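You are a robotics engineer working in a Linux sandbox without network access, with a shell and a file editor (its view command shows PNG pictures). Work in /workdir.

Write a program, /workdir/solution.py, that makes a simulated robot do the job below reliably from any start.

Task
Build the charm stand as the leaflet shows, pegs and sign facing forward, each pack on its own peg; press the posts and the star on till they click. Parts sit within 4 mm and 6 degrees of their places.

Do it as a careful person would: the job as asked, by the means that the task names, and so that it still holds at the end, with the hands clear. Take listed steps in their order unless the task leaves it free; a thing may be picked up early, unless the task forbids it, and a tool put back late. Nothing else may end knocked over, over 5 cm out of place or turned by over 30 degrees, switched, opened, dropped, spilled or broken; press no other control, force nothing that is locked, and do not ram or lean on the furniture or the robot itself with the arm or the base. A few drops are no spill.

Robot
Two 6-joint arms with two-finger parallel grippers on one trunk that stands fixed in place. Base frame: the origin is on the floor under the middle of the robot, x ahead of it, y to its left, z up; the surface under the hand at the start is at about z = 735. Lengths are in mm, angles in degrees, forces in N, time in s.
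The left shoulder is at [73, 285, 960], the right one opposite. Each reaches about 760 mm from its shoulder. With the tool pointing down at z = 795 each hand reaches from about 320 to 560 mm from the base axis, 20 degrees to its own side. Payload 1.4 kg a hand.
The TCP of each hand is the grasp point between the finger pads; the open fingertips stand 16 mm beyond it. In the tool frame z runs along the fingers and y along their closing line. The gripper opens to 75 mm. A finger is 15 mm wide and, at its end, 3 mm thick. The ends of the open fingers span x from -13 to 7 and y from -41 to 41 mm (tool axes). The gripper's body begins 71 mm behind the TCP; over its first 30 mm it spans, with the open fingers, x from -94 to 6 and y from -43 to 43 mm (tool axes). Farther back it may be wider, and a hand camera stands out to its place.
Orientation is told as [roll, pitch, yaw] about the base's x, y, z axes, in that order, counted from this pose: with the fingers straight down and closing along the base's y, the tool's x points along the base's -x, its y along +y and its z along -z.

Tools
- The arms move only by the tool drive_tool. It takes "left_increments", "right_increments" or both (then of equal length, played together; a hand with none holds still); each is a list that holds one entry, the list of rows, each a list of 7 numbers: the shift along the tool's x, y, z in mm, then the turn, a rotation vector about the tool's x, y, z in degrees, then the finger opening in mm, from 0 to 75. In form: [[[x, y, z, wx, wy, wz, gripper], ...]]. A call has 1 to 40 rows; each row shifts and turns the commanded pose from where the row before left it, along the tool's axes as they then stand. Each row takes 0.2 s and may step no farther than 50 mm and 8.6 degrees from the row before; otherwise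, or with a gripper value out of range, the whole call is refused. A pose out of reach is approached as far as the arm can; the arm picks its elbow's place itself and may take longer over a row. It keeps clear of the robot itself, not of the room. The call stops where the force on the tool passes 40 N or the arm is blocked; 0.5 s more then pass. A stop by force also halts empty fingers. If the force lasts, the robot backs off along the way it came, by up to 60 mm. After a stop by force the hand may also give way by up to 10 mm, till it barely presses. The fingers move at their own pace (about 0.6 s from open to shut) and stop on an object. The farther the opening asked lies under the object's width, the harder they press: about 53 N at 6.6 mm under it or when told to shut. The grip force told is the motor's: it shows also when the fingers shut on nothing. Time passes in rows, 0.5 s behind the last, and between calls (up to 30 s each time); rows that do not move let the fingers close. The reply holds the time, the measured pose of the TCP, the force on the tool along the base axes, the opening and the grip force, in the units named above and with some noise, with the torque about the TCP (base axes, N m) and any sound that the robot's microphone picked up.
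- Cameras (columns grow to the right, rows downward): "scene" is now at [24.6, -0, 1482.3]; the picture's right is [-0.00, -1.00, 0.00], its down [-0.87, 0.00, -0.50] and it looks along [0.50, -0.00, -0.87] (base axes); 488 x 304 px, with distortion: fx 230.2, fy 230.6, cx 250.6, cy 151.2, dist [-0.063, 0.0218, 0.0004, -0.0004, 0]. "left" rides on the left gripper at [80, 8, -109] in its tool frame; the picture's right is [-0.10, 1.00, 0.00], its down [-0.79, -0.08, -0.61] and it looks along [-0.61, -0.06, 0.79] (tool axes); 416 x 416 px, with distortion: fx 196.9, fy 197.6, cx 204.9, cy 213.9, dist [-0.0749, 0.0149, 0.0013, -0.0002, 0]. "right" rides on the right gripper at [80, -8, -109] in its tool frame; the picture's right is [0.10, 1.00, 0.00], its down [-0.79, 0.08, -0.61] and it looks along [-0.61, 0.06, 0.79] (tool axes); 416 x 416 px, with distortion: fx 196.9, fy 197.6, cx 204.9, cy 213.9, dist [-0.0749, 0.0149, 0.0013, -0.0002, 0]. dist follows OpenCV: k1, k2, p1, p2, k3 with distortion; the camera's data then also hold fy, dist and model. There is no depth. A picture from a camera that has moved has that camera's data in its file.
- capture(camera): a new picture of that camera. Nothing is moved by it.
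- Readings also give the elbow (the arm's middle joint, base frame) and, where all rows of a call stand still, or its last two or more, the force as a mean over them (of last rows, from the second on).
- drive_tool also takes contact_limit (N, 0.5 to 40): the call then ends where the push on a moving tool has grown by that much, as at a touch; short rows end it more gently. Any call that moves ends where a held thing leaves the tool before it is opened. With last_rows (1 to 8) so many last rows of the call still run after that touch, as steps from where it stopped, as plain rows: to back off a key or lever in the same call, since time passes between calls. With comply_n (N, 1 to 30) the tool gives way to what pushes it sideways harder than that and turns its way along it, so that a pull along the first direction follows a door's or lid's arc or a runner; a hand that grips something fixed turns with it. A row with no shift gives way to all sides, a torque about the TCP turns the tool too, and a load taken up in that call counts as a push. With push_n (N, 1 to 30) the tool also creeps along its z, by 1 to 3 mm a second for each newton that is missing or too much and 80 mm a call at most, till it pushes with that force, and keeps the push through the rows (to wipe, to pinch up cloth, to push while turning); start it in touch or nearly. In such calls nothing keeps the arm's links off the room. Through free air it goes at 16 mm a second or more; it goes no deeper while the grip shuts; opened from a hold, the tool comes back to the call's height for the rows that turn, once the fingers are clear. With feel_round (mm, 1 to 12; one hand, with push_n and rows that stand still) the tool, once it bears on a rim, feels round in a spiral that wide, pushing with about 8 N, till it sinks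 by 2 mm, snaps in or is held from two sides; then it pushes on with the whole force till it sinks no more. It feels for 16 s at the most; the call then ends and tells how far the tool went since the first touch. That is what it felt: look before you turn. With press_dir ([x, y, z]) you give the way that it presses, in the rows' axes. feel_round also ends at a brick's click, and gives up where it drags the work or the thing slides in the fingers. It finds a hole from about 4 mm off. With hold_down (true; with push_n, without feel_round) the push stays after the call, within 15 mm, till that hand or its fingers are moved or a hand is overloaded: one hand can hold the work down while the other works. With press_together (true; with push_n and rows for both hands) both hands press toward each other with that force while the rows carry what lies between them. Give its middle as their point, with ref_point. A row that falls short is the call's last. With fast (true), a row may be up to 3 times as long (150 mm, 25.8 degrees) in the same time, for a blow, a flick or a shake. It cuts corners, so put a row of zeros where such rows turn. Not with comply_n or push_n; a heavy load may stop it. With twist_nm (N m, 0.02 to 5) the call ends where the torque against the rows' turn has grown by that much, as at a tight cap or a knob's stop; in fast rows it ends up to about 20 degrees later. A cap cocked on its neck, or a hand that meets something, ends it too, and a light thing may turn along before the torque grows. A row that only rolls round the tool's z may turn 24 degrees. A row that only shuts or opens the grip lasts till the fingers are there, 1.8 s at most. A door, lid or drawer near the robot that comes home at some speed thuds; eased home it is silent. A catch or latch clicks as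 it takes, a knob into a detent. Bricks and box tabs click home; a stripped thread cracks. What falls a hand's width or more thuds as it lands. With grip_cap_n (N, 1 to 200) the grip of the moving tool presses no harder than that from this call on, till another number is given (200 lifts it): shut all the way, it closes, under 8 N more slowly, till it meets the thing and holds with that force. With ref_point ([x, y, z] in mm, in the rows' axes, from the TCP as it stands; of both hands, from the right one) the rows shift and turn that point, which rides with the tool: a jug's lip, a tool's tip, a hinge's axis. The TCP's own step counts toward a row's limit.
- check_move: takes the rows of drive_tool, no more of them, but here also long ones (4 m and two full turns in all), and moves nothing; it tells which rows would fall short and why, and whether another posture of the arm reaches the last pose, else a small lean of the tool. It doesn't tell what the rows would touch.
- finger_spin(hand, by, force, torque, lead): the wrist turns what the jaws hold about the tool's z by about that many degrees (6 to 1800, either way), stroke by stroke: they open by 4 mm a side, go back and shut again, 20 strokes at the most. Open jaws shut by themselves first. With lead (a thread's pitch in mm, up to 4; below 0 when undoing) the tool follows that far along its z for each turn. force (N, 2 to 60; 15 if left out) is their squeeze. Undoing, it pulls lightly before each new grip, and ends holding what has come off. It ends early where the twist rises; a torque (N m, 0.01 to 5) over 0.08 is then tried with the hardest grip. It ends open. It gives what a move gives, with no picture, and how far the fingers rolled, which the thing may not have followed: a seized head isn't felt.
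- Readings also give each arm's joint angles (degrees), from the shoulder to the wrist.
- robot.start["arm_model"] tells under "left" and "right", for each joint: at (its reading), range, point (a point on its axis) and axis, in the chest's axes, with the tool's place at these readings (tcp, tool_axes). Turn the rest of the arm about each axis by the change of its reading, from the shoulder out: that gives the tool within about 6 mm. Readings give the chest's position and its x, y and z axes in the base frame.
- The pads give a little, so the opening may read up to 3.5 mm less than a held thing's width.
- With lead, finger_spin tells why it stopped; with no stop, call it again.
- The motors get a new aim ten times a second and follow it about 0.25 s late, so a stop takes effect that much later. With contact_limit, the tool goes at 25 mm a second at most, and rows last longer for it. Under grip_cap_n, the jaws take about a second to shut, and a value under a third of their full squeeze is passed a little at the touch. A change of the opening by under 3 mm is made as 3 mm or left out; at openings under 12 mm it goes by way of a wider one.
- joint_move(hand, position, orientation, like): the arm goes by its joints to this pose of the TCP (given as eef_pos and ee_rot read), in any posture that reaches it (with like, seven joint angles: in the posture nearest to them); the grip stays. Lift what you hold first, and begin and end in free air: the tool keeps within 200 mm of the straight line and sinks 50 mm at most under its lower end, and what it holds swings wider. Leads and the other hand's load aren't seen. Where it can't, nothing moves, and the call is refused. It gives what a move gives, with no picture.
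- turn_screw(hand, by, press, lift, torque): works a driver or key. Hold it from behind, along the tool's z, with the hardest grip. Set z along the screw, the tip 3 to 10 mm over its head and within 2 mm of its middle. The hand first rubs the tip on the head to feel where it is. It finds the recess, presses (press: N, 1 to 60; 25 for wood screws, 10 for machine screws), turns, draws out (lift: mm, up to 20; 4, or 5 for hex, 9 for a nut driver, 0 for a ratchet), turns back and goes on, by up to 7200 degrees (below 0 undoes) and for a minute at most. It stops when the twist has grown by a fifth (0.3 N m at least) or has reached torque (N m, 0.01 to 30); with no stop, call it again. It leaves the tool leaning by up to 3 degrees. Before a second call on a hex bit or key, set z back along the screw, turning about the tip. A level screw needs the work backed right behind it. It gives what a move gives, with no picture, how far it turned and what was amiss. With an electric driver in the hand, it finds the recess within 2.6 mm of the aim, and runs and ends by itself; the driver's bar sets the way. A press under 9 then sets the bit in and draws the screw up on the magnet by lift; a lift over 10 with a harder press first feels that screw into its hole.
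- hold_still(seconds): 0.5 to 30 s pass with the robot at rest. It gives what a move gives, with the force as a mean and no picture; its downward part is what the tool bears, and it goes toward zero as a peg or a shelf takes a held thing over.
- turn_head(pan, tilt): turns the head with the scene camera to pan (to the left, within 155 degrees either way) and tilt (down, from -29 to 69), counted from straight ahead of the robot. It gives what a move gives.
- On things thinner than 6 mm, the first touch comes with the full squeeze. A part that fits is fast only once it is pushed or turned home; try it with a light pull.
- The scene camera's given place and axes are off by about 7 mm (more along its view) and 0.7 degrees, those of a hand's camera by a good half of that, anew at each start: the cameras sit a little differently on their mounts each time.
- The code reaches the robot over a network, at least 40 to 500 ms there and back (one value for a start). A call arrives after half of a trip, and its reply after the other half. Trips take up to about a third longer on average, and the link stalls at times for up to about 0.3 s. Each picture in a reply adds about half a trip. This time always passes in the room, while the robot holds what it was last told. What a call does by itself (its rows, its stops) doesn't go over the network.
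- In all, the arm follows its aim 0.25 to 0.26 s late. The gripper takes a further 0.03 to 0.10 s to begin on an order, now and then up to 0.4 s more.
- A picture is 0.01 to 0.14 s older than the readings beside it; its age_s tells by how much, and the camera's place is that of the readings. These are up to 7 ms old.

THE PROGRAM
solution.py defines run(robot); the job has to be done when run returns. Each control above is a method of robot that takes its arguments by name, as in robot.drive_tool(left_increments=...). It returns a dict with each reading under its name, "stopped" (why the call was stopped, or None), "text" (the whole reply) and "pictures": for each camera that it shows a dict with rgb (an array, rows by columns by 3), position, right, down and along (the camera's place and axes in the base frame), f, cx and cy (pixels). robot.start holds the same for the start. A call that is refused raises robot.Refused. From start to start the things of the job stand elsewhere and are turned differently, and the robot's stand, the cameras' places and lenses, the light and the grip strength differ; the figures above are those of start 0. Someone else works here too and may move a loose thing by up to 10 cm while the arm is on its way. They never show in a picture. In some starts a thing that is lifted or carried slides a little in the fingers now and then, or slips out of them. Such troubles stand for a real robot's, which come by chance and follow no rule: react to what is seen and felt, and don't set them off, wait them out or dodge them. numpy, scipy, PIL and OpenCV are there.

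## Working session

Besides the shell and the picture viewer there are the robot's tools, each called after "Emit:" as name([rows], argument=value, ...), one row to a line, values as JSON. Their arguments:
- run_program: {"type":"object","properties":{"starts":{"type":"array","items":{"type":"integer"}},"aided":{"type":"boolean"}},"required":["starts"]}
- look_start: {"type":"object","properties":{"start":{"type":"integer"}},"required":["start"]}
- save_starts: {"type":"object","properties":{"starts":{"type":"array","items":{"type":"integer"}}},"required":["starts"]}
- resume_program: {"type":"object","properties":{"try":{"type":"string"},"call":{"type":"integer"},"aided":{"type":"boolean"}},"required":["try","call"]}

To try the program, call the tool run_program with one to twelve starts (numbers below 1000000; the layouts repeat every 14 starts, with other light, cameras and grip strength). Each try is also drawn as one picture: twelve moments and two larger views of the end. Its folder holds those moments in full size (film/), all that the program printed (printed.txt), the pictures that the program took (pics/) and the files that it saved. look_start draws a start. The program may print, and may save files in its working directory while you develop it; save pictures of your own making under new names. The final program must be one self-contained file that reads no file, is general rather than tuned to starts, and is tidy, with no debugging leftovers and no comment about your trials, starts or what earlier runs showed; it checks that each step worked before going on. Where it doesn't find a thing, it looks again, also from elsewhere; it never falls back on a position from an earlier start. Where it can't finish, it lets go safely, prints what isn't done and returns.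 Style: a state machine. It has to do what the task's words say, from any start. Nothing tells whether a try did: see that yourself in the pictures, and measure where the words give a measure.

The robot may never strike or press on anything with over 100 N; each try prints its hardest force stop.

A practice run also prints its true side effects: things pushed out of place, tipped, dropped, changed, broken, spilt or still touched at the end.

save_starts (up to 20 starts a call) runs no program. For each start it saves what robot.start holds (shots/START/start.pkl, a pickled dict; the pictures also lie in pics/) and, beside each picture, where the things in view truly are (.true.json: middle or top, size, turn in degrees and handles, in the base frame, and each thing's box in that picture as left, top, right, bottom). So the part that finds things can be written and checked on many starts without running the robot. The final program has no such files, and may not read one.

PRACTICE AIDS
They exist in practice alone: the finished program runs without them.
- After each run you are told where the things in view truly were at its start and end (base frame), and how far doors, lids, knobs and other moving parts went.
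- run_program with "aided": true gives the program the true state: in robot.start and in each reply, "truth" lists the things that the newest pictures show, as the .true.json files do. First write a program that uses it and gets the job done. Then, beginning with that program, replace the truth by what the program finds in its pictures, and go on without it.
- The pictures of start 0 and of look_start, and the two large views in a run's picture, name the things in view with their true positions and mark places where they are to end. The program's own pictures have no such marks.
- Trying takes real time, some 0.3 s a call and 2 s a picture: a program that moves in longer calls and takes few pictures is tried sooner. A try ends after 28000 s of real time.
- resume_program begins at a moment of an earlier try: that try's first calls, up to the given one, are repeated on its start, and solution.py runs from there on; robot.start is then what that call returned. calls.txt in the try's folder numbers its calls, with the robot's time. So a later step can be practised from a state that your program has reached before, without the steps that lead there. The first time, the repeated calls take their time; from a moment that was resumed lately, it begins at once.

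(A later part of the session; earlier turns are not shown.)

```bash
cd /workdir; cat src/c_belief.py
```

```text
from b_vision import *  # dev


# ---------------------------------------------------------------- belief

DEBUG = False  # dev
# Standard deviations of what makes an arm's true pose differ from its readings.
ARM_DOUBTS = {'offset': [0.5, 0.7, 1.3, 3.5, 1.5, 2.5],             # joint zeros
              'wander': [0.05, 0.05, 0.07, 0.15, 0.15, 0.15],       # what changes from posture to posture
              'flex': [0.01, 0.06, 0.08, 0.3, 1.0, 0.01],           # degrees per N m
              'slack': [0.25],                                      # roll, by the side that the weight pulls to
              'base': [14, 4, 4, 0.4 * DEG, 0.8 * DEG, 0.01 * DEG],
              'mount': [2.2, 2.2, 5, 0.25 * DEG, 0.25 * DEG, 0.25 * DEG]}
USUAL_FLEX = np.array([0, 0.08, 0.05, 0.45, 0, 0])
SCENE_DOUBTS = [5, 5, 9, 0.5 * DEG, 0.5 * DEG, 0.5 * DEG]


class Part:
    """A part and what it rides on: None for the table, a hand's name, or the foot."""

    def __init__(self, kind, colour):
        self.kind, self.colour, self.body = kind, colour, BODIES[kind]
        self.woody = colour in ('wood', 'gold')  # then its colour doesn't tell it from the foot
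        self.carrier, self.local = None, None
        self.fit = None
        self.misses = self.doubts = 0
        self.seat = None
        self.fallen = False
        self.last = None  # its pose when it was lost

    def __str__(self):
        return f'{self.colour} pack' if self.kind == 'pack' else self.kind

    def plain(self, fit):
        """Whether a fit leaves no doubt. The gold star shows poorly against wood."""
        least = 0.75 if not convincing(fit) else 0.45 if self.kind == 'star' else 0.58
        return fit is not None and fit.edges > least

    def certain(self, fit):
        """Whether a near view bears out how the part lies. Each time that none did, a little less will do."""
        return self.plain(fit) and fit.edges > 0.72 - 0.1 * (self.doubts + (self.kind == 'star'))

    @property
    def loose(self):
        return self.seat is None and self.carrier not in SIDES and self.kind not in ('foot', 'leaflet')


class Belief:
    """Kalman filter over the arms' errors, the cameras' mounts and the parts' poses."""

    def __init__(self, parts):
        self.parts, self.foot = parts, parts[0]
        doubts = {(hand, name): values for hand in SIDES for name, values in ARM_DOUBTS.items()}
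        doubts['scene'] = SCENE_DOUBTS
        doubts.update({part: [1.0] * 6 for part in parts})
        ends = np.cumsum([len(values) for values in doubts.values()])
        self.slot = {key: slice(end - len(values), end) for (key, values), end in zip(doubts.items(), ends)}
        self.state = np.zeros(ends[-1])
        self.covariance = np.diag(np.concatenate(list(doubts.values())) ** 2)
        self.joints, self.opening, self.mats = {}, {}, {}
        self.random = np.random.default_rng(0)

    def __getitem__(self, key):
        return self.state[self.slot[key]]

    def known(self):
        return [part for part in self.parts if part.local is not None]

    def forget(self, part):
        part.last = self.where(part)
        part.carrier = part.local = part.seat = None

    def whole(self, part):
        """A part with all that is built on it: their list, and the body of the rigid ones among them."""
        rigid = [rider for rider in self.known() if rider.carrier is part and rider.seat and rider.kind != 'pack']
        if not rigid:
            return [part], part.body
        return [part] + rigid, joined([(part.body, np.eye(4))] + [(rider.body, rider.local) for rider in rigid])

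    # -- arms

    def bend(self, hand, joints):
        """True joint angles less their readings, with the weight's torques."""
        weight = forward(hand, joints).weight
        bend = self[hand, 'offset'] + self[hand, 'wander'] + weight * (USUAL_FLEX + self[hand, 'flex'])
        bend[:, 5] += self[hand, 'slack'] * np.tanh(weight[:, 5] / 0.05)
        return bend, weight

    def base(self, hand):
        shoulder = pose((60, 300 * SIDES[hand], 960))
        return twisted(shoulder, self[hand, 'base']) @ inv(shoulder)

    def posture(self, hand, joints):
        """Where the arm truly is at these readings."""
        true, base = forward(hand, joints + self.bend(hand, joints)[0]), self.base(hand)
        return Posture(base @ true.tool, place(base, true.points), true.axes @ base[:3, :3].T, true.weight)

    def bones(self, hand, joints):
        """The arm's bends from the shoulder to the wrist, and the motor that stands out from the wrist."""
        _, points, axes, _ = self.posture(hand, joints)
        points[:, 5] = points[:, 4] + 62 * SIDES[hand] * axes[:, 4]
        return points

    def joints_for(self, hand, tools, rough=False):
        """The readings at which the tool truly has these poses."""
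        true = inverse(hand, inv(self.base(hand)) @ tools)
        joints = true - self.bend(hand, self.joints[hand] if rough else true)[0]
        return joints if rough else true - self.bend(hand, joints)[0]

    def read(self, hand, joints, opening):
        moved = np.linalg.norm(joints - self.joints.get(hand, joints))
        self.joints[hand], self.opening[hand] = joints, opening
        if moved > 0.3:
            self.let_wander(hand, np.exp(-moved / 20))

    def let_wander(self, hand, kept):
        slot = self.slot[hand, 'wander']
        self.state[slot] *= kept
        self.covariance[slot] *= kept
        self.covariance[:, slot] *= kept
        self.covariance[slot, slot] += np.diag(np.square(ARM_DOUBTS['wander'])) * (1 - kept ** 2)

    # -- poses, each with its twist in the world per unit of the state

    def tool_slope(self, hand):
        joints = self.joints[hand]
        tool, points, axes, weight = (value[0] for value in self.posture(hand, joints))
        screws = np.c_[np.cross(points, axes), axes].T * DEG
        slope = np.zeros((6, len(self.state)))
        slope[:, self.slot[hand, 'offset']] = slope[:, self.slot[hand, 'wander']] = screws
        slope[:, self.slot[hand, 'flex']] = screws * weight
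        slope[:, self.slot[hand, 'slack']] = screws[:, 5:] * np.tanh(weight[5] / 0.05)
        slope[:, self.slot[hand, 'base']] = adjoint(pose((60, 300 * SIDES[hand], 960)))
        return tool, slope

    def slope(self, thing):
        if thing is None:
            return np.eye(4), np.zeros((6, len(self.state)))
        if thing in SIDES:
            return self.tool_slope(thing)
        carrier, slope = self.slope(thing.carrier)
        slope[:, self.slot[thing]] = adjoint(carrier @ thing.local)
        return carrier @ thing.local, slope

    def camera_slope(self, picture):
        hand = picture.camera
        carrier, slope = self.slope(hand if hand in SIDES else None)
        key, mount = ((hand, 'mount'), CAMERA_MOUNTS[hand]) if hand in SIDES else ('scene', picture.given)
        camera = twisted(carrier @ mount, self[key])
        slope[:, self.slot[key]] = adjoint(camera)
        return camera, slope

    def where(self, thing):
        if thing is None:
            return np.eye(4)
        if thing in SIDES:
            return self.posture(thing, self.joints[thing]).tool[0]
        return self.where(thing.carrier) @ thing.local

    def middle(self, part):
        return place(self.where(part), part.body.centre)

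    def relation(self, reference, thing):
        """One frame seen from another, its slope (a twist in its own axes) and its covariance."""
        slope = adjoint(inv(thing[0])) @ (thing[1] - reference[1])
        return inv(reference[0]) @ thing[0], slope, slope @ self.covariance @ slope.T + spread(0.02, 0.005)

    # -- updates

    def shift(self, change):
        self.state += change
        for part in self.known():
            part.local = twisted(part.local, self[part])
            self[part][:] = 0

    def observe(self, slope, misfit, deviations):
        cross = self.covariance @ slope.T
        gain = cross @ np.linalg.inv(slope @ cross + np.diag(np.square(deviations)))
        self.covariance -= gain @ cross.T
        self.covariance = (self.covariance + self.covariance.T) / 2
        self.shift(gain @ misfit)

    def put(self, part, carrier, local, covariance):
        """Starts a part's pose afresh."""
        slot = self.slot[part]
        part.carrier, part.local, part.misses = carrier, local, 0
        self.covariance[slot] = self.covariance[:, slot] = 0
        self.covariance[slot, slot] = covariance

    def turn_round(self, part):
        """Takes the back of a part for its front."""
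        half, slot = pose(turn=180 * Z), self.slot[part]
        part.local = part.local @ half
        self.covariance[slot] = adjoint(half) @ self.covariance[slot]
        self.covariance[:, slot] = self.covariance[:, slot] @ adjoint(half).T

    def loosen(self, part, covariance):
        self.covariance[self.slot[part], self.slot[part]] += covariance

    def hand_over(self, part, carrier):
        """Lets a part ride on something else from where it is."""
        part.local, slope, _ = self.relation(self.slope(carrier), self.slope(part))
        part.carrier = carrier
        slot = self.slot[part]
        self.covariance[slot] = slope @ self.covariance
        self.covariance[:, slot] = self.covariance @ slope.T

    def tie(self, part, reference, local, shift, turn, axes=np.eye(4)):
        """Tells the filter that a part lies at `local` on `reference`, with these deviations along `axes`."""
        now, slope, _ = self.relation(self.slope(reference), self.slope(part))
        rows = adjoint(inv(axes))
        self.observe(rows @ slope, rows @ twist_between(now, local), np.diag(spread(shift, turn)) ** 0.5)

    # -- pictures

    def links(self, hand, radius):
        """An arm's links from the shoulder to the wrist, as a body in the world."""
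        links, points = Body(), self.bones(hand, self.joints[hand])[0]
            z = unit(b - a)
            x = unit(np.cross(z, (0.1, 1, 0.1)))
            links.block(circle(radius, 8), -45, np.linalg.norm(b - a) + 45, frame(x, np.cross(z, x), z, a))
        return links

    def arm_screens(self, hand, picture):
        """What an arm hides from a camera."""
        camera, gripper = picture.pose, gripper_body(hand, self.opening[hand])
        seen = inv(camera) @ self.where(hand)
        if picture.camera == hand:
            return screens(gripper, seen, 1.2)[:8]
        fingers = screens(gripper, seen, 12 if picture.camera == 'scene' else 2.5)[:6]
        return np.r_[fingers, screens(gripper, seen, 12)[6:], np.array(self.links(hand, 60).pieces) @ camera]

    def prepare(self, data, camera_name):
        picture = Picture(data)
        picture.camera = camera_name
        camera = picture.pose = self.camera_slope(picture)[0]
        picture.arms = {hand: self.arm_screens(hand, picture) for hand in SIDES}
        if camera_name not in self.mats:
            grid = np.array(list(itertools.product(range(240, 620, 12), range(-480, 400, 12), [TABLE])))
            points = place(inv(camera), grid)
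            points = points[picture.shows(points)]
            pixels = picture.project(points[~hidden(points, self.others(picture, []))]).astype(int)
            self.mats[camera_name] = np.median(picture.chroma[pixels[:, 1], pixels[:, 0]], 0)
        picture.mat = self.mats[camera_name]
        return picture

    def others(self, picture, without, body=None, near=None):
        """All that may hide a body that is seen at `near`: the arms and the other parts."""
        camera = inv(picture.pose)
        planes = list(picture.arms.values())
        for other in self.known():
            seen = camera @ self.where(other)
            if other not in without and (body is None or self.in_line(seen, other.body, near, body)):
                planes.append(screens(other.body, seen, -0.15))
        return np.concatenate(planes)

    @staticmethod
    def in_line(seen, body, other_seen, other_body):
        a, b = place(seen, body.centre), place(other_seen, other_body.centre)
        width = sum(np.arcsin(min((radius + 15) / np.linalg.norm(centre), 1))
                    for radius, centre in ((body.radius, a), (other_body.radius, b)))
        return np.arccos(np.clip(unit(a) @ unit(b), -1, 1)) < width

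    def absorb(self, picture, relate, fit):
        """Takes in a fit that was made with the prior that `relate` gives."""
        _, slope, prior = relate()
        gain = self.covariance @ slope.T @ np.linalg.inv(prior)
        self.covariance -= gain @ (prior - fit.covariance) @ gain.T
        self.covariance = (self.covariance + self.covariance.T) / 2
        for _ in range(2):
            self.shift(gain @ twist_between(relate()[0], fit.pose))
        picture.pose = self.camera_slope(picture)[0]

    def absorb_found(self, picture, part, fit):
        """Binds a part that `find` has found to the camera that saw it."""
        seen, slope, _ = self.relation(self.camera_slope(picture), self.slope(part))
        flat = adjoint(inv(pose(self.middle(part))) @ self.where(part))[:2]
        self.observe(flat @ slope, flat @ twist_between(seen, fit.pose), [1.5, 1.5])

    def fit_fingers(self, picture):
        """Finds how the camera sits on its hand, from the outline of the empty fingers."""
        hand = picture.camera

        def relate():
            return self.relation(self.camera_slope(picture), self.slope(hand))

        seen, _, prior = relate()
        fit = fit_body(picture, gripper_body(hand, self.opening[hand]), None, seen, prior, [], self.random)
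        if fit is not None and fit.edges > 0.5:
            self.absorb(picture, relate, fit)
            picture.arms[hand] = self.arm_screens(hand, picture)
        return fit

    def track(self, picture, part, jump=None):
        """Follows a part in a picture. With `jump`, it may have moved by that much since it was last seen."""
        def relate():
            return self.relation(self.camera_slope(picture), self.slope(part))

        seen, _, prior = relate()
        members, body = self.whole(part) if jump is not None else ([part], part.body)
        if not picture.shows(place(seen, body.rims[::5])).any():
            return None
        others = self.others(picture, members, body, seen)
        fit = fit_body(picture, body, part.colour, seen, prior, others, self.random)
        if part.loose and part.carrier is None and fit is not None and fit.share > 0.5 and fit.edges < 0.72:
            jump = level_doubt(part, self.where(part), 5, 18)
        if jump is not None:
            wide = fit_body(picture, body, part.colour, seen, prior + jump, others, self.random)
            if part.plain(wide):
                moved = twist_between(seen, wide.pose)
                odd = moved @ np.linalg.solve(prior + wide.covariance, moved) > 22
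                if not (convincing(fit) or part.plain(fit)) or (odd and wide.edges > fit.edges + 0.02):
                    note('   jump', part, moved[:3], moved[3:] / DEG, fit and fit.edges, wide.edges)  # dev
                    self.loosen(part, jump)
                    fit = wide
        if (convincing(fit) or part.plain(fit)) and fit.share > 0.12:
            self.absorb(picture, relate, fit)
            if len(members) > 1:
                self.loosen(part, level_doubt(part, self.where(part), 0.5, 0.2))
                self.track(picture, part)
        return fit

    def track_all(self, picture, jumps):
        """Follows every part in view: the stand first, then the large and near ones."""
        def prominence(part):
            size = part.body.radius / np.linalg.norm(self.middle(part) - picture.pose[:3, 3])
            return part.kind == 'foot', part not in jumps, size

        for part in sorted(self.known(), key=prominence, reverse=True):
            part.fit = None if part.kind == 'leaflet' else self.track(picture, part, jumps.get(part))

    def besides(self, part):
        return [other for other in self.known() if part not in (other, other.carrier)]

    def guesses(self, picture, part, rests, inside, most, taken):
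        """Rough poses of a part wherever `inside` allows."""
        def open_to_view(points):
            keep = inside(points)
            keep[keep] = ~hidden(place(inv(picture.pose), points[keep]), np.concatenate(list(picture.arms.values())))
            return keep

        return rough_places(picture, self.whole(part)[1], part.colour, rests, taken, open_to_view, most)

    def taken(self, picture, part, with_foot):
        """A mask of the pixels that the other parts take up."""
        return picture.covered((other.body, self.where(other)) for other in self.besides(part)
                               if with_foot or other is not self.foot)

    def fit_at(self, picture, part, at, covariance):
        """Fits a part, with all that is built on it, near a pose in the world."""
        body, seen = self.whole(part)[1], inv(picture.pose) @ at
        others = self.others(picture, set(self.parts) - set(self.besides(part)), body, seen)
        return fit_body(picture, body, part.colour, seen, covariance, others, self.random)

    def clashes(self, part, at, depth=6):
        return part.kind != 'leaflet' and any(overlap(part.body, at, other.body, self.where(other)) > depth
                                              for other in self.besides(part))

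    def doubled(self, part):
        """Whether a part on the table has been mistaken for another one there that looks the same."""
        twins = [other for other in self.besides(part) if str(other) == str(part) and other.carrier is None]
        return part.carrier is None and any(overlap(part.body, part.local, twin.body, twin.local) > 6 for twin in twins)

    def find(self, picture, part, yaws, inside):
        """Looks for a part that stands on the table; returns the best fit and its pose in the world."""
        def worth(fit):
            return merit(fit) - (0.25 * (1 - fit.share) if fit else 0)

        best = None, None
        for rough in self.guesses(picture, part, [(np.eye(4), yaws)], inside, 10, self.taken(picture, part, True)):
            if not self.clashes(part, rough):
                fit = self.fit_at(picture, part, rough, level_doubt(part, rough, 3, 6, 1.5))
                if fit is not None and fit.share > 0.35 and worth(fit) > worth(best[0]):
                    at = level(part.body, picture.pose @ fit.pose, rough)
                    best = best if self.clashes(part, at, 3) else (fit, at)
        return best

    def leads(self, picture, part, inside, leaning):
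        """Poses and covariances in which one picture may show a part: flat on the table or the foot, or leaning."""
        def over_foot(points):
            below = place(inv(self.where(self.foot)), points) * (1, 1, 0)
            return inside(points) & (self.foot.body.distance(below) < 20)

        flats, leans = ways_to_lie(part.kind)
        searches = [(leans, FOOT_TOP, inside)] if leaning else [(flats, 0, inside), (flats, FOOT_TOP, over_foot)]
        leads = []
        for rests, height, region in searches[:1 if self.foot.local is None else 2]:
            raised = [(pose(height * Z) @ rest, yaws) for rest, yaws in rests]
            taken = self.taken(picture, part, part.woody and region is inside)
            for at in self.guesses(picture, part, raised, region, 14 if leaning else 11, taken):
                covariance = level_doubt(part, at, 3, 6, 1.5) + spread(0.1, 1.5)
                if leaning:
                    centre = place(at, part.body.centre)
                    sight = unit(centre - picture.pose[:3, 3])
                    aside = unit(np.cross(sight, Z))
                    axes = frame(aside, np.cross(sight, aside), sight, centre)
                    covariance = doubt_along(inv(at) @ axes, (3, 3, 16), 9)
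                for _ in range(1 + leaning):
                    fit = self.fit_at(picture, part, at, covariance)
                    at = picture.pose @ fit.pose if fit else at
                if fit and fit.edges > 0.45:
                    leads.append((at, 4 * fit.covariance + spread(0.7, 1)))
        return leads

    def locate(self, part, pictures, leads, seats=()):
        """The pose from among the leads and the part's seats that all pictures agree on best, with its fits."""
        def seated(at):
            return any(apart(at, seat)[0] < 20 and at[2, 2] > 0.97 for seat in seats)

        found = []
        for at, covariance in leads + [(seat, spread((1.5, 1.5, 4), 2)) for seat in seats]:
            fits = {}
            for picture in pictures * 2:
                fit = fits[picture] = self.fit_at(picture, part, at, covariance)
                if fit and fit.edges > 0.45:
                    at, covariance = picture.pose @ fit.pose, fit.covariance + spread(0.4, 0.4)
            if seated(at) or place(at, part.body.rims)[:, 2].min() > TABLE - 8 and not self.clashes(part, at):
                found.append((at, [fit for fit in fits.values() if fit]))
        if not found:
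            return None, []
        worth = np.array([sum(fit.share ** 0.5 * (fit.edges - 0.45) for fit in fits) for _, fits in found], float)
        worth += [0.3 * (seated(at) or lies_flat(part, at)) for at, _ in found]
        for picture in pictures:
            taken = self.taken(picture, part, part.woody)
            shown = picture.patches(part.colour, taken)
            masks = [picture.covered([(part.body, at)]) for at, _ in found]
            gains = [(shown & mask).sum() - (~shown & ~taken & mask).sum() / 2 for mask in masks]
            worth += np.array(gains) / (np.mean([mask.sum() for mask in masks]) + 50)
        for i in np.argsort(-worth)[:6 * DEBUG]: note('   lead', place(found[i][0], part.body.centre), found[i][0][2, :3], worth[i], *[(fit.edges, fit.colour, fit.share) for fit in found[i][1]])  # dev
        return found[worth.argmax()]


def ways_to_lie(kind):
    """Poses in which a part may lie flat, and others in which it may lean, each with the yaws to try."""
    body, leans = BODIES[kind], []
    for index in range(64 if kind in TOPPLES else 0):
        height = 1 - (index + 0.5) / 32
        up = turns_about(Z, [137.5 * index])[0] @ (np.sqrt(1 - height ** 2), 0, height)
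        repeated = up[0] < 0 and kind != 'rail' or up[1] < 0 and kind == 'post'
        if not repeated and abs(up[1]) * body.radius < 45:
            leans.append(unit(np.cross(up, Z)) * np.arccos(height) / DEG)
    yaws = range(0, 360, 8 if body.radius > 100 else 12)
    return [[(body.resting(turn), yaws) for turn in turns] for turns in ([0 * Z, *TOPPLES.get(kind, [])], leans)]


def lies_flat(part, at):
    """Whether a part at this pose rests on one of its faces, on the table or as high as the foot."""
    lowest = place(at, part.body.rims)[:, 2].min() - TABLE
    return abs(at[2, :3]).max() > np.cos(15 * DEG) and min(abs(lowest), abs(lowest - FOOT_TOP)) < 5


def doubt_along(axes, shift, turn):
    """Covariance of a twist from its deviations along and about other axes."""
    return adjoint(axes) @ spread(shift, turn) @ adjoint(axes).T


def level_doubt(part, at, shift, turn, height=0.1):
    """Covariance of a twist of a part that slides and turns on the table."""
    return doubt_along(inv(at) @ pose(place(at, part.body.centre)), (shift, shift, height), (0.05, 0.05, turn))


def level(body, at, rest):
    """The pose `rest`, slid and turned on the table to agree with `at`."""
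    centre, wanted = place(rest, body.centre), place(at, body.centre)
    return pose((*wanted[:2], centre[2]), yaw_of(at @ inv(rest)) * Z) @ pose(-centre) @ rest


def gap(body, poses, other, other_pose, beyond=40.0):
    """The least distance between a body, at any of its poses, and another body; `beyond` at the most."""
    relative = inv(other_pose) @ np.reshape(poses, (-1, 4, 4))
    relative = relative[other.distance(place(relative, body.centre)) < body.radius + beyond]
    least = beyond
    for a, b, poses in ((body, other, relative), (other, body, inv(relative))):
        points = place(poses, a.rims).reshape(-1, 3)
        points = points[((points > b.rims.min(0) - least) & (points < b.rims.max(0) + least)).all(1)]
        if len(points):
            least = min(least, b.distance(points).min())
    return least


def overlap(body, at, other, other_pose):
    """How deep two bodies would stand in each other."""
    inner = other.distance(place(inv(other_pose) @ at, body.spots)).min()
    return -min(gap(body, at, other, other_pose, 0), inner)
```

```bash
cd /workdir; sed -n 1,460p src/f_job.py
```

```text
from e_plan import *  # dev


# ---------------------------------------------------------------- the stand

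Seat = namedtuple('Seat', 'kind colour tier y')
PACK_ROWS = ('red', 'yellow', 'blue'), ('pink', 'purple', 'green')
STEPS = [step for tier, row in enumerate(PACK_ROWS) for step in (
    [Seat('post', 'wood', tier, y) for y in (STUD_APART, -STUD_APART)],
    [Seat('rail', 'white', tier, 0)],
    [Seat('pack', colour, tier, y) for colour, y in zip(row, (PEG_APART, 0, -PEG_APART))])]
STEPS += [[Seat('sign', 'teal', 1, 0)], [Seat('star', 'gold', 1, 0)]]
SEATS = [seat for step in STEPS for seat in step]

PACK_FORWARD, PACK_DROP = 30.5, HOLE_TOP - PEG_RADIUS * 2 ** 0.5 - PEG_HEIGHT
PACK_SQUEEZE = 20  # N; the full grip would crush a pack
PACK_LIFT = 4.5  # this high over its hanging place, a pack has the peg in the middle of its hole

# How a part goes on: how far it slides, the points that have to meet and how closely,
# how well it then sits, and how far off it may stay if it doesn't go home.
Joint = namedtuple('Joint', 'depth points within play slack')
HOLES = np.array([(0, STUD_APART, 0), (0, -STUD_APART, 0)])
BASE, EYE = np.zeros((1, 3)), np.array([(PACK_DROP + PEG_HEIGHT - PACK_LIFT) * Z])
JOINTS = {'post': Joint(14, BASE, 0.8, spread(0.15, 0.1), spread((0.4, 0.4, 3), (2, 2, 0.5))),
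          'rail': Joint(28, HOLES, 0.8, spread(0.4, (0.1, 2, 0.15)), spread((0.3, 0.3, 6), (3, 3, 0.1))),
          'pack': Joint(-PEG_TIP - PACK_FORWARD, EYE, 1.5, spread(1.5, 1.5), spread((5, 1, 1), (3, 3, 5))),
          'sign': Joint(14, HOLES, 0.8, spread(0.4, (0.1, 1, 0.15)), spread((0.3, 0.3, 6), (3, 3, 0.1))),
          'star': Joint(8, BASE, 0.5, spread(0.3, (0.3, 0.3, 2)), spread((0.3, 0.3, 3), (3, 3, 6)))}
SNAPPED = {'post': (0.15, 0.1), 'star': (0.8, 2)}  # how closely the parts that click then sit
TOPS = {'post': POST_TOP, 'sign': SIGN_TOP, 'star': 38.5}

FACING_YAWS = {'foot': range(-40, 41, 8), 'leaflet': range(-30, 31, 6), 'sign': range(-88, 89, 8),
               'rail': range(-88, 89, 8), 'pack': range(-90, 90, 15), 'post': range(-45, 45, 15),
               'star': range(-30, 31, 30)}
# Views of a place: whether by the nearer hand, and that hand's pitch and yaw.
VIEWS = [(True, 20, -20), (True, 30, -85), (False, 30, -50), (True, 55, 0), (True, 5, 40), (False, 45, 0)]
SWEEP = [np.array((x, y, TABLE)) for x in (380, 580) for y in (0, -200, 200, -420, 420)]


def seat_on_foot(seat):
    """A part's place on the finished stand, in the foot's frame."""
    rail = FOOT_TOP + seat.tier * (POST_SHOULDER + RAIL_TOP) + POST_SHOULDER
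    z = {'post': rail - POST_SHOULDER, 'rail': rail, 'pack': rail - PACK_DROP, 'sign': rail + RAIL_TOP,
         'star': rail + RAIL_TOP + SIGN_TOP}[seat.kind]
    return pose((STUD_BACK - PACK_FORWARD * (seat.kind == 'pack'), seat.y, z))


def on_table(points):
    return (points[:, 0] > 150) & (points[:, 0] < 900) & (abs(points[:, 1]) < 660)


def around(middle):
    return lambda points: on_table(points) & (np.linalg.norm((points - middle)[:, :2], axis=1) < 170)


def takes(seat, part):
    return (seat.kind, seat.colour) == (part.kind, part.colour)


def last_step(part):
    return max(index for index, step in enumerate(STEPS) if any(takes(seat, part) for seat in step))


def describe(seat):
    side = {1: 'left ', 0: '', -1: 'right '}[int(np.sign(seat.y))]
    name = {'pack': f'{seat.colour} pack', 'sign': 'sign', 'star': 'star'}
    return name.get(seat.kind, f'{("lower", "upper")[seat.tier]} {side}{seat.kind}')


# ---------------------------------------------------------------- the job

Move = namedtuple('Move', 'part seat take leave')
MOST_SETBACKS, MOST_MOVES, MOST_PECKS = 30, 80, 14
KEEP_OUT = 130  # other parts this near may hinder a hand


class Job:
    """The state machine: each state is a method that returns the next one."""

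    def __init__(self, robot):
        self.robot = robot
        self.foot = Part('foot', 'wood')
        order = ['sign', 'rail', 'pack', 'post', 'star']
        self.parts = [self.foot, Part('leaflet', 'white')] + sorted(
            (Part(seat.kind, seat.colour) for seat in SEATS), key=lambda part: order.index(part.kind))
        self.belief = Belief(self.parts)
        self.planner = Planner(self.belief)
        self.sounds = Sounds()
        self.arms = {}
        for hand in SIDES:
            self.arms[hand] = Arm(robot, self.belief, hand, self.sounds, self.arms)
        self.move = self.escape = self.helper = None
        self.within_reach = set()
        self.setbacks = self.moves = self.tries = 0
        self.clicks_before = 0  # how many parts had clicked when the held one was taken
        self.mends = Counter()
        self.free = 0.0  # what the working arm seems to bear when it touches nothing

    @property
    def built(self):
        return {part.seat: part for part in self.parts if part.seat}

    @property
    def arm(self):
        return self.arms[self.move.take.hand]

    def step(self):
        """The number of the first step that isn't done."""
        return next((index for index, step in enumerate(STEPS) if not set(step) <= set(self.built)), len(STEPS))

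    def missing(self):
        return [part for part in self.parts if part.local is None and part.kind != 'leaflet']

    def unclicked(self):
        """Whether a post or the star on the stand has not clicked, or has popped out since."""
        return self.sounds.clicks < sum(seat.kind in SNAPPED for seat in self.built)

    def clicked(self):
        """Whether the part of this move has clicked home; it must not be pulled at then."""
        part, seat, _, _ = self.move
        return (seat and part.kind in SNAPPED and self.sounds.clicks > self.clicks_before
                and apart(self.belief.where(part), self.goal(seat))[0] < 12)

    # -- looking

    def slid(self, part, shift, turn):
        """Says for `look` that a part may have slid and turned on the table by that much."""
        return {part: level_doubt(part, self.belief.where(part), shift, turn)} if part.local is not None else {}

    def pushed(self):
        """By how much the loose stand may have been pushed since it was last seen."""
        return self.slid(self.foot, 10, 4)

    def look(self, camera, jumps=None, fingers=False):
        """Takes a picture and follows the parts in it; one that has left its place is sought near by, or lost."""
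        belief, jumps = self.belief, jumps or {}
        reply = self.robot.capture(camera=camera)
        self.sounds.hear(reply)
        picture = belief.prepare(reply['pictures'][camera], camera)
        note_before(self, picture, jumps)  # dev
        if fingers:
            belief.fit_fingers(picture)
        belief.track_all(picture, jumps)
        note_picture(self, picture)  # dev
        for part in belief.known():
            if self.gone(part, picture, part in jumps) or belief.doubled(part):
                if part is self.foot:
                    self.seek(picture, part, around(belief.middle(part)))
                elif part.fallen or not self.seek(picture, part, around(belief.middle(part)), 0.75):
                    self.lose(part)
        return picture

    def gone(self, part, picture, watched):
        """Whether a part that can fall or be moved fails to show where it should."""
        fit, far = part.fit, np.linalg.norm(self.belief.middle(part) - picture.pose[:3, 3]) > 450
        if fit is None or fit.share < (0.3 if part is self.foot else 0.6) or far and picture.camera != 'scene':
            return False
        outlined = far and part.seat and fit.edges > 0.55  # from afar, the wood behind it spoils a part's colour
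        shows = part.plain(fit) or outlined or convincing(fit) and (far or part.carrier is not None)
        part.misses = 0 if shows else part.misses + 1
        movable = part.carrier is None or part.seat and part.kind in ('pack', 'star')
        return movable and not shows and (watched or fit.colour < 0.12 or part.misses > 2)

    def lose(self, part):
        note('LOST', part)  # dev
        self.belief.forget(part)

    def seek(self, picture, part, inside=on_table, least=0.55):
        """Seeks a part that stands upright on the table, and takes it into the belief if it shows that well."""
        fit, at = self.belief.find(picture, part, FACING_YAWS[part.kind], inside)
        note('seek', part, fit and (fit.edges, fit.colour, fit.share), at)  # dev
        if not convincing(fit) or fit.edges < least:
            return False
        self.belief.put(part, None, at, level_doubt(part, at, 30, 5))
        if part.kind != 'leaflet':
            self.belief.absorb_found(picture, part, fit)
        part.seat, part.fit = None, fit
        self.within_reach = set() if part is self.foot else self.within_reach - {part}
        return True

    def inspect(self, part, target, patience):
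        """Looks for a part round a point from one side after another, till the pictures agree on how it lies."""
        belief, pictures, leads, evidence = self.belief, [], [], 0
        for near, pitch, yaw in VIEWS:
            hand = 'left' if (target[1] > 0) == near else 'right'
            if not self.view(hand, target, pitch, yaw * SIDES[hand], 250):
                continue
            pictures.append(self.look(hand))
            if part is self.foot:
                return self.seek(pictures[0], part)
            for leaning in (False, True):
                leads += belief.leads(pictures[-1], part, around(target), leaning)
            at, fits = belief.locate(part, pictures, leads, [self.goal(seat) for seat in self.open_seats(part)])
            good = [fit for fit in fits if convincing(fit) and part.plain(fit)]
            evidence = sum(fit.share * min(fit.edges / 0.8, 1) ** 3 for fit in good)
            evidence = evidence if any(map(part.certain, fits)) else min(evidence, 0.5)
            note('inspect', part, at is not None and (place(at, part.body.centre), at[2, :3]), evidence, *[fit[2:] for fit in fits])  # dev
            if evidence > 1.4 or evidence < 0.15 and len(pictures) >= patience:
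                break
            if evidence > 0.15:
                target = place(at, part.body.centre)
        if evidence > 0.55:
            self.adopt(part, at)
        return evidence > 0.55

    def open_seats(self, part):
        """The seats of the step at hand, or of earlier ones, that wait for such a part."""
        steps = STEPS[:self.step() + 1] if self.foot.local is not None else []
        return [seat for step in steps for seat in step if takes(seat, part) and seat not in self.built]

    def adopt(self, part, at):
        """Takes a part that was found anew into the belief, on its seat if it is there."""
        if part.kind == 'sign' and at[:3, 1] @ (Y if part.last is None else part.last[:3, 1]) < 0:
            at = at @ pose(turn=180 * Z)
        if at[2, 2] < 0.95:  # of the poses that look alike, take the one that is nearest to those in TOPPLES
            at = min(lookalikes(part, at), key=lambda at: 2 * at[2, 0] - at[2, 1])
        self.belief.put(part, None, at, spread(1.5, 2))
        self.within_reach.discard(part)
        part.fallen = part.fallen or at[2, 2] < 0.95
        for seat, turned in itertools.product(self.open_seats(part), lookalikes(part, at)):
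            distance, turn = apart(turned, self.goal(seat))
            if distance < 15 and turn < 20:
                part.local = turned
                self.belief.hand_over(part, self.foot)
                part.seat = seat if self.sits(part, seat) else None

    def slipped(self, shift, turn, aslant):
        """The covariance of a slide and turn of the held part between the pads, and of a smaller one across them."""
        return doubt_along(inv(self.move.part.local), (shift, aslant / 2.4, shift), (aslant, turn, aslant))

    def find_in_hand(self):
        """Finds the held part in the fingers, where it may have slid, and the stand, which may have been pushed."""
        part, _, take, _ = self.move
        for slip in ((4, 6, 1.2), (12, 25, 4), (8, 12, 12)):
            self.look(take.hand, {part: self.slipped(*slip)} | self.pushed())
            if part.plain(part.fit) and part.fit.edges > 0.65:
                break
        return part.plain(part.fit)

    def look_at_work(self):
        if not self.find_in_hand():
            raise Setback(f'the {self.move.part} does not show in the hand')
        stand = self.foot.fit
        if self.move.seat and stand is not None and stand.share > 0.12 and stand.edges < 0.5:
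            raise Setback('the stand is not where it was')
        if self.helper:
            self.look(self.helper, {self.move.part: self.slipped(2.5, 2, 1)})

    def call_helper(self):
        """Brings the other hand's camera to see the work from the side: one camera judges distance poorly."""
        hand = other_hand(self.move.take.hand)
        yaws = [yaw_of(self.arm.tool @ inv(FINGERS_DOWN)) + turn for turn in (-90, 90)]
        target = place(self.target(), JOINTS[self.move.part.kind].points[-(hand == 'right')] + 10 * Z)
        if not self.helper and self.view(hand, target, 40, min(yaws, key=lambda yaw: abs(yaw + 45 * SIDES[hand])), 240):
            self.helper = hand

    # -- going places

    def go(self, hand, tool, short=0):
        """Takes a hand to a pose, or `short` of it, with the other hand out of the way; tells whether it moved."""
        arm = self.arms[hand]
        if not any(part.carrier == other_hand(hand) for part in self.parts):
            self.park(other_hand(hand))
        catches = [self.goal(seat) for part in self.parts if part.carrier == hand and part.kind in SNAPPED
                   for seat in SEATS if takes(seat, part) and seat not in self.built]
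        path = self.planner.route(hand, tool, max(arm.asked, arm.opening), catches)
        if short:
            path = refined(np.vstack([arm.joints, path]))
            far = np.linalg.norm(self.belief.posture(hand, path).tool[:, :3, 3] - tool[:3, 3], axis=1) > short
            path = path[1:np.flatnonzero(np.r_[True, far])[-1]]
        if len(path):
            arm.follow(path)
        return len(path) > 0

    def park(self, hand):
        arm, self.helper = self.arms[hand], None
        if abs(arm.joints - inverse(hand, PARKED[hand])[0]).max() > 12:
            try:
                path = self.planner.route(hand, PARKED[hand], arm.opening)
            except Setback:
                arm.shift(15 * Z - 40 * arm.tool[:3, 2])
                raise
            arm.follow(path)

    def view(self, hand, target, pitch, yaw, distance=320):
        """Takes a hand to where its camera sees a point past the fingers; tells whether there was such a place."""
        options = sorted(itertools.product((0, 12, -12, 25, 38), (0, 20, -20, 40, -40), (0, 70)),
                         key=lambda option: abs(option[0]) + abs(option[1]) / 2 + option[2] / 5)
        obstacles = self.planner.obstacles()
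        if any(part.carrier == other_hand(hand) for part in self.parts):
            obstacles += self.planner.arm_obstacles(other_hand(hand))
        for more_pitch, more_yaw, farther in options:
            turn = pose(target, (yaw + more_yaw) * Z) @ pose(turn=-(pitch + more_pitch) * Y) @ FINGERS_DOWN
            tool = turn @ pose(-CAMERA_MOUNTS[hand][:3, 3] - unit(np.array([-0.3, 0, 0.95])) * (distance + farther))
            if (self.planner.room(hand, tool)[0] > 6 and self.planner.headroom(hand, tool) > OVER_ALL - 20
                    and self.planner.clearance(hand, tool[None], 75, obstacles, 45) >= 45):
                self.arms[hand].asked = 75
                self.go(hand, tool)
                return True
        return False

    # -- places

    def goal(self, seat):
        """Where a part is to go: by the part that it hangs or sits on, or else by the foot."""
        mate = {'pack': Seat('rail', 'white', seat.tier, 0), 'star': Seat('sign', 'teal', 1, 0)}.get(seat.kind)
        if mate not in self.built:
            return self.belief.where(self.foot) @ seat_on_foot(seat)
        at = self.belief.where(self.built[mate]) @ inv(seat_on_foot(mate)) @ seat_on_foot(seat)
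        if seat.kind == 'pack':
            peg = (PACK_DROP + PEG_HEIGHT) * Z
            return pose(place(at, peg) - peg, yaw_of(at) * Z)
        return at

    def way(self, kind):
        """The straight way by which a part leaves its seat."""
        if kind == 'pack':
            return PACK_LIFT * Z - (JOINTS[kind].depth + 20) * self.belief.where(self.foot)[:3, 0]
        return (JOINTS[kind].depth + 18) * Z

    def spot_of(self, part):
        """Where a part is, and the way by which it comes free: off its seat, up, or out from under something."""
        at, obstacles = self.belief.where(part), self.planner.obstacles(part)
        if part.carrier and any(takes(seat, part) and apart(seat_on_foot(seat), part.local)[0] < 30 for seat in SEATS):
            return Spot(at, self.way(part.kind), obstacles)
        ahead = self.belief.where(self.foot)[:3, 0]
        ways = [LIFT] + [up * Z + along * ahead for up in (8, 1.5) for along in (-70, 60)]

        def room(way):
            return min(gap(part.body, line(at, pose(way) @ at, 6)[1:], body, other, 0) for body, other in obstacles)

        return Spot(at, LIFT if room(LIFT) > -2 else max(ways, key=room), obstacles)

    def hinders(self, part):
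        """Whether a loose part lies on the foot, or so near that it is in the way of the building."""
        stand, at = self.belief.where(self.foot), self.belief.where(part)
        members = [(self.foot.body, np.eye(4))] + [(BODIES[seat.kind], seat_on_foot(seat)) for seat in SEATS]
        return any(gap(part.body, at, body, stand @ local, 10) < 6 for body, local in members)

    def spot_for(self, seat, part):
        return Spot(self.goal(seat), self.way(seat.kind), self.planner.obstacles(part), seat.kind != 'pack')

    def stand_at(self, index):
        """What will be on the foot when the step of that number comes."""
        coming = [seat for step in STEPS[:index] for seat in step if seat not in self.built]
        return ([(part.body, self.belief.where(part)) for part in self.built.values()]
                + [(BODIES[seat.kind], self.belief.where(self.foot) @ seat_on_foot(seat)) for seat in coming])

    def obstacles_at(self, index, part):
        """All that will stand round a part when the step of that number comes."""
        used = [other for other in self.belief.known() if other.seat or other.loose and last_step(other) < index]
        return self.planner.obstacles(part, *used) + self.stand_at(index)

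    def target(self):
        """The held part's goal as it is now believed, turned as the move has it."""
        part, seat, _, leave = self.move
        return min(alike(part, self.goal(seat)), key=lambda at: apart(at, leave.at)[1]) if seat else leave.at

    def tool_for(self, offset):
        return pose(offset) @ self.target() @ inv(self.move.part.local)

    def misfit(self):
        """From the held part's goal to the part, at each point where they have to meet."""
        part = self.move.part
        points = JOINTS[part.kind].points
        return place(self.belief.where(part), points) - place(self.target(), points)

    # -- choosing a move

    def shut_in(self, part):
        """Whether the growing stand will keep the hands from a part, or be hindered by it."""
        def easy(take):
            tool = take.at @ take.grip.tool
            way = line(tool, pose(take.back + LIFT) @ tool)
            return take.cost < 5 and self.planner.clearance(take.hand, way, take.opening, stand) > 14

        if part not in self.within_reach:
            near = gap(part.body, self.belief.where(part), self.foot.body, self.belief.where(self.foot), 150) < 150
            spot = self.spot_of(part)._replace(obstacles=self.obstacles_at(last_step(part), part))
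            stand = self.stand_at(last_step(part))
            if near and (self.hinders(part) or not any(map(easy, self.planner.accesses(part, [spot], 8)))):
                return True
            self.within_reach.add(part)
        return False

    def relay(self, part, index, held=None, avoiding=()):
        """A move that sets a part down where it can be taken on to its seat in the step of that number."""
        seat = next(seat for seat in STEPS[index] if takes(seat, part) and seat not in self.built)
        start, later = self.spot_of(part), self.obstacles_at(index, part)
        for goal in [self.spot_for(seat, part)._replace(obstacles=later)] + [None] * bool(held or avoiding):
            plan = self.planner.relay(part, start, goal, [*later, *avoiding], held)
            if plan:
                return Move(part, None, *plan[:2]), plan[2]
        return None

    def rescues(self, pairs, index):
        """Moves that bring out parts of later steps while the stand is still low."""
        wanted = {part for _, part in pairs}
        for part in self.belief.known():
            if part.loose and last_step(part) > index and part not in wanted and self.shut_in(part):
                pair = [(next(seat for seat in STEPS[last_step(part)] if takes(seat, part)), part)]
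                helps = itertools.chain(self.clearings(pair, index), self.tugs(pair, index))
                yield self.relay(part, last_step(part)) or next(filter(None, helps), None)

    def urgent(self, part, index):
        return part.carrier or part.fallen or self.hinders(part) or last_step(part) > index and self.shut_in(part)

    def seatings(self, pairs, index):
        """Moves that take a part to its seat; if all of those are awkward, also moves that set one down first."""
        pairs = [(seat, part) for seat, part in pairs if not self.blocked(seat, part)]
        options = []
        for seat, part in pairs:
            plan = self.planner.direct(part, self.spot_of(part), self.spot_for(seat, part))
            if plan:
                options.append((Move(part, seat, *plan), plan[0].cost + plan[1].cost))
        if min((cost for _, cost in options), default=np.inf) > MOVE_COST + 3:
            options += [self.relay(part, index) for _, part in pairs]
        return options

    def blocked(self, seat, part):
        """Whether another loose part lies where this one has to pass onto its seat."""
        way = line(self.goal(seat), pose(self.way(seat.kind)) @ self.goal(seat))
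        return any(gap(part.body, way, other.body, self.belief.where(other), 5) < 1
                   for other in self.belief.known() if other.loose and other is not part)

    def clearings(self, pairs, index):
        """Moves that take away the nearest of the loose parts round a part or its seat, if those hinder it."""
        belief = self.belief
        for seat, part in pairs:
            spot = self.spot_for(seat, part)
            if not self.blocked(seat, part) and self.planner.accesses(part, [spot], 1):
                spot = self.spot_of(part)
            middle = place(spot.at, part.body.centre)
            ranges = {other: other.body.distance(place(inv(belief.where(other)), middle))
                      for other in belief.known() if other.loose and other is not part}
            near = sorted((other for other in ranges if ranges[other] < KEEP_OUT), key=ranges.get)
            if near and self.planner.accesses(part, [spot._replace(obstacles=self.planner.obstacles(part, *near))], 1):
                zone = Body().block(circle(KEEP_OUT), -250, 100).done(), pose(middle)
                yield next(filter(None, (self.relay(other, last_step(other), avoiding=[zone]) for other in near)), None)

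    def tugs(self, pairs, index):
        """Moves that draw a part that no grip suits into the open: to the front of the stand, or round to its side."""
        stand = self.belief.where(self.foot)
        for part in {part for _, part in pairs}:
            x, y, z = place(inv(stand), self.belief.middle(part))
            toward = (-130, y / 2, z) if x < 50 and abs(y) < 150 else (30, np.copysign(270, y), z)
            plan = self.planner.tug(part, place(stand, toward))
            yield plan and (Move(part, None, *plan), 0)

    # -- states: finding things

    def begin(self):
        self.robot.turn_head(pan=0, tilt=55)
        for hand, arm in self.arms.items():
            arm.follow(inverse(hand, line(arm.told, PARKED[hand], 40)))
            arm.jump(arm.command)
        picture = self.look('scene')
        for part in self.parts:
            self.seek(picture, part)
        note_picture(self, picture)  # dev
```

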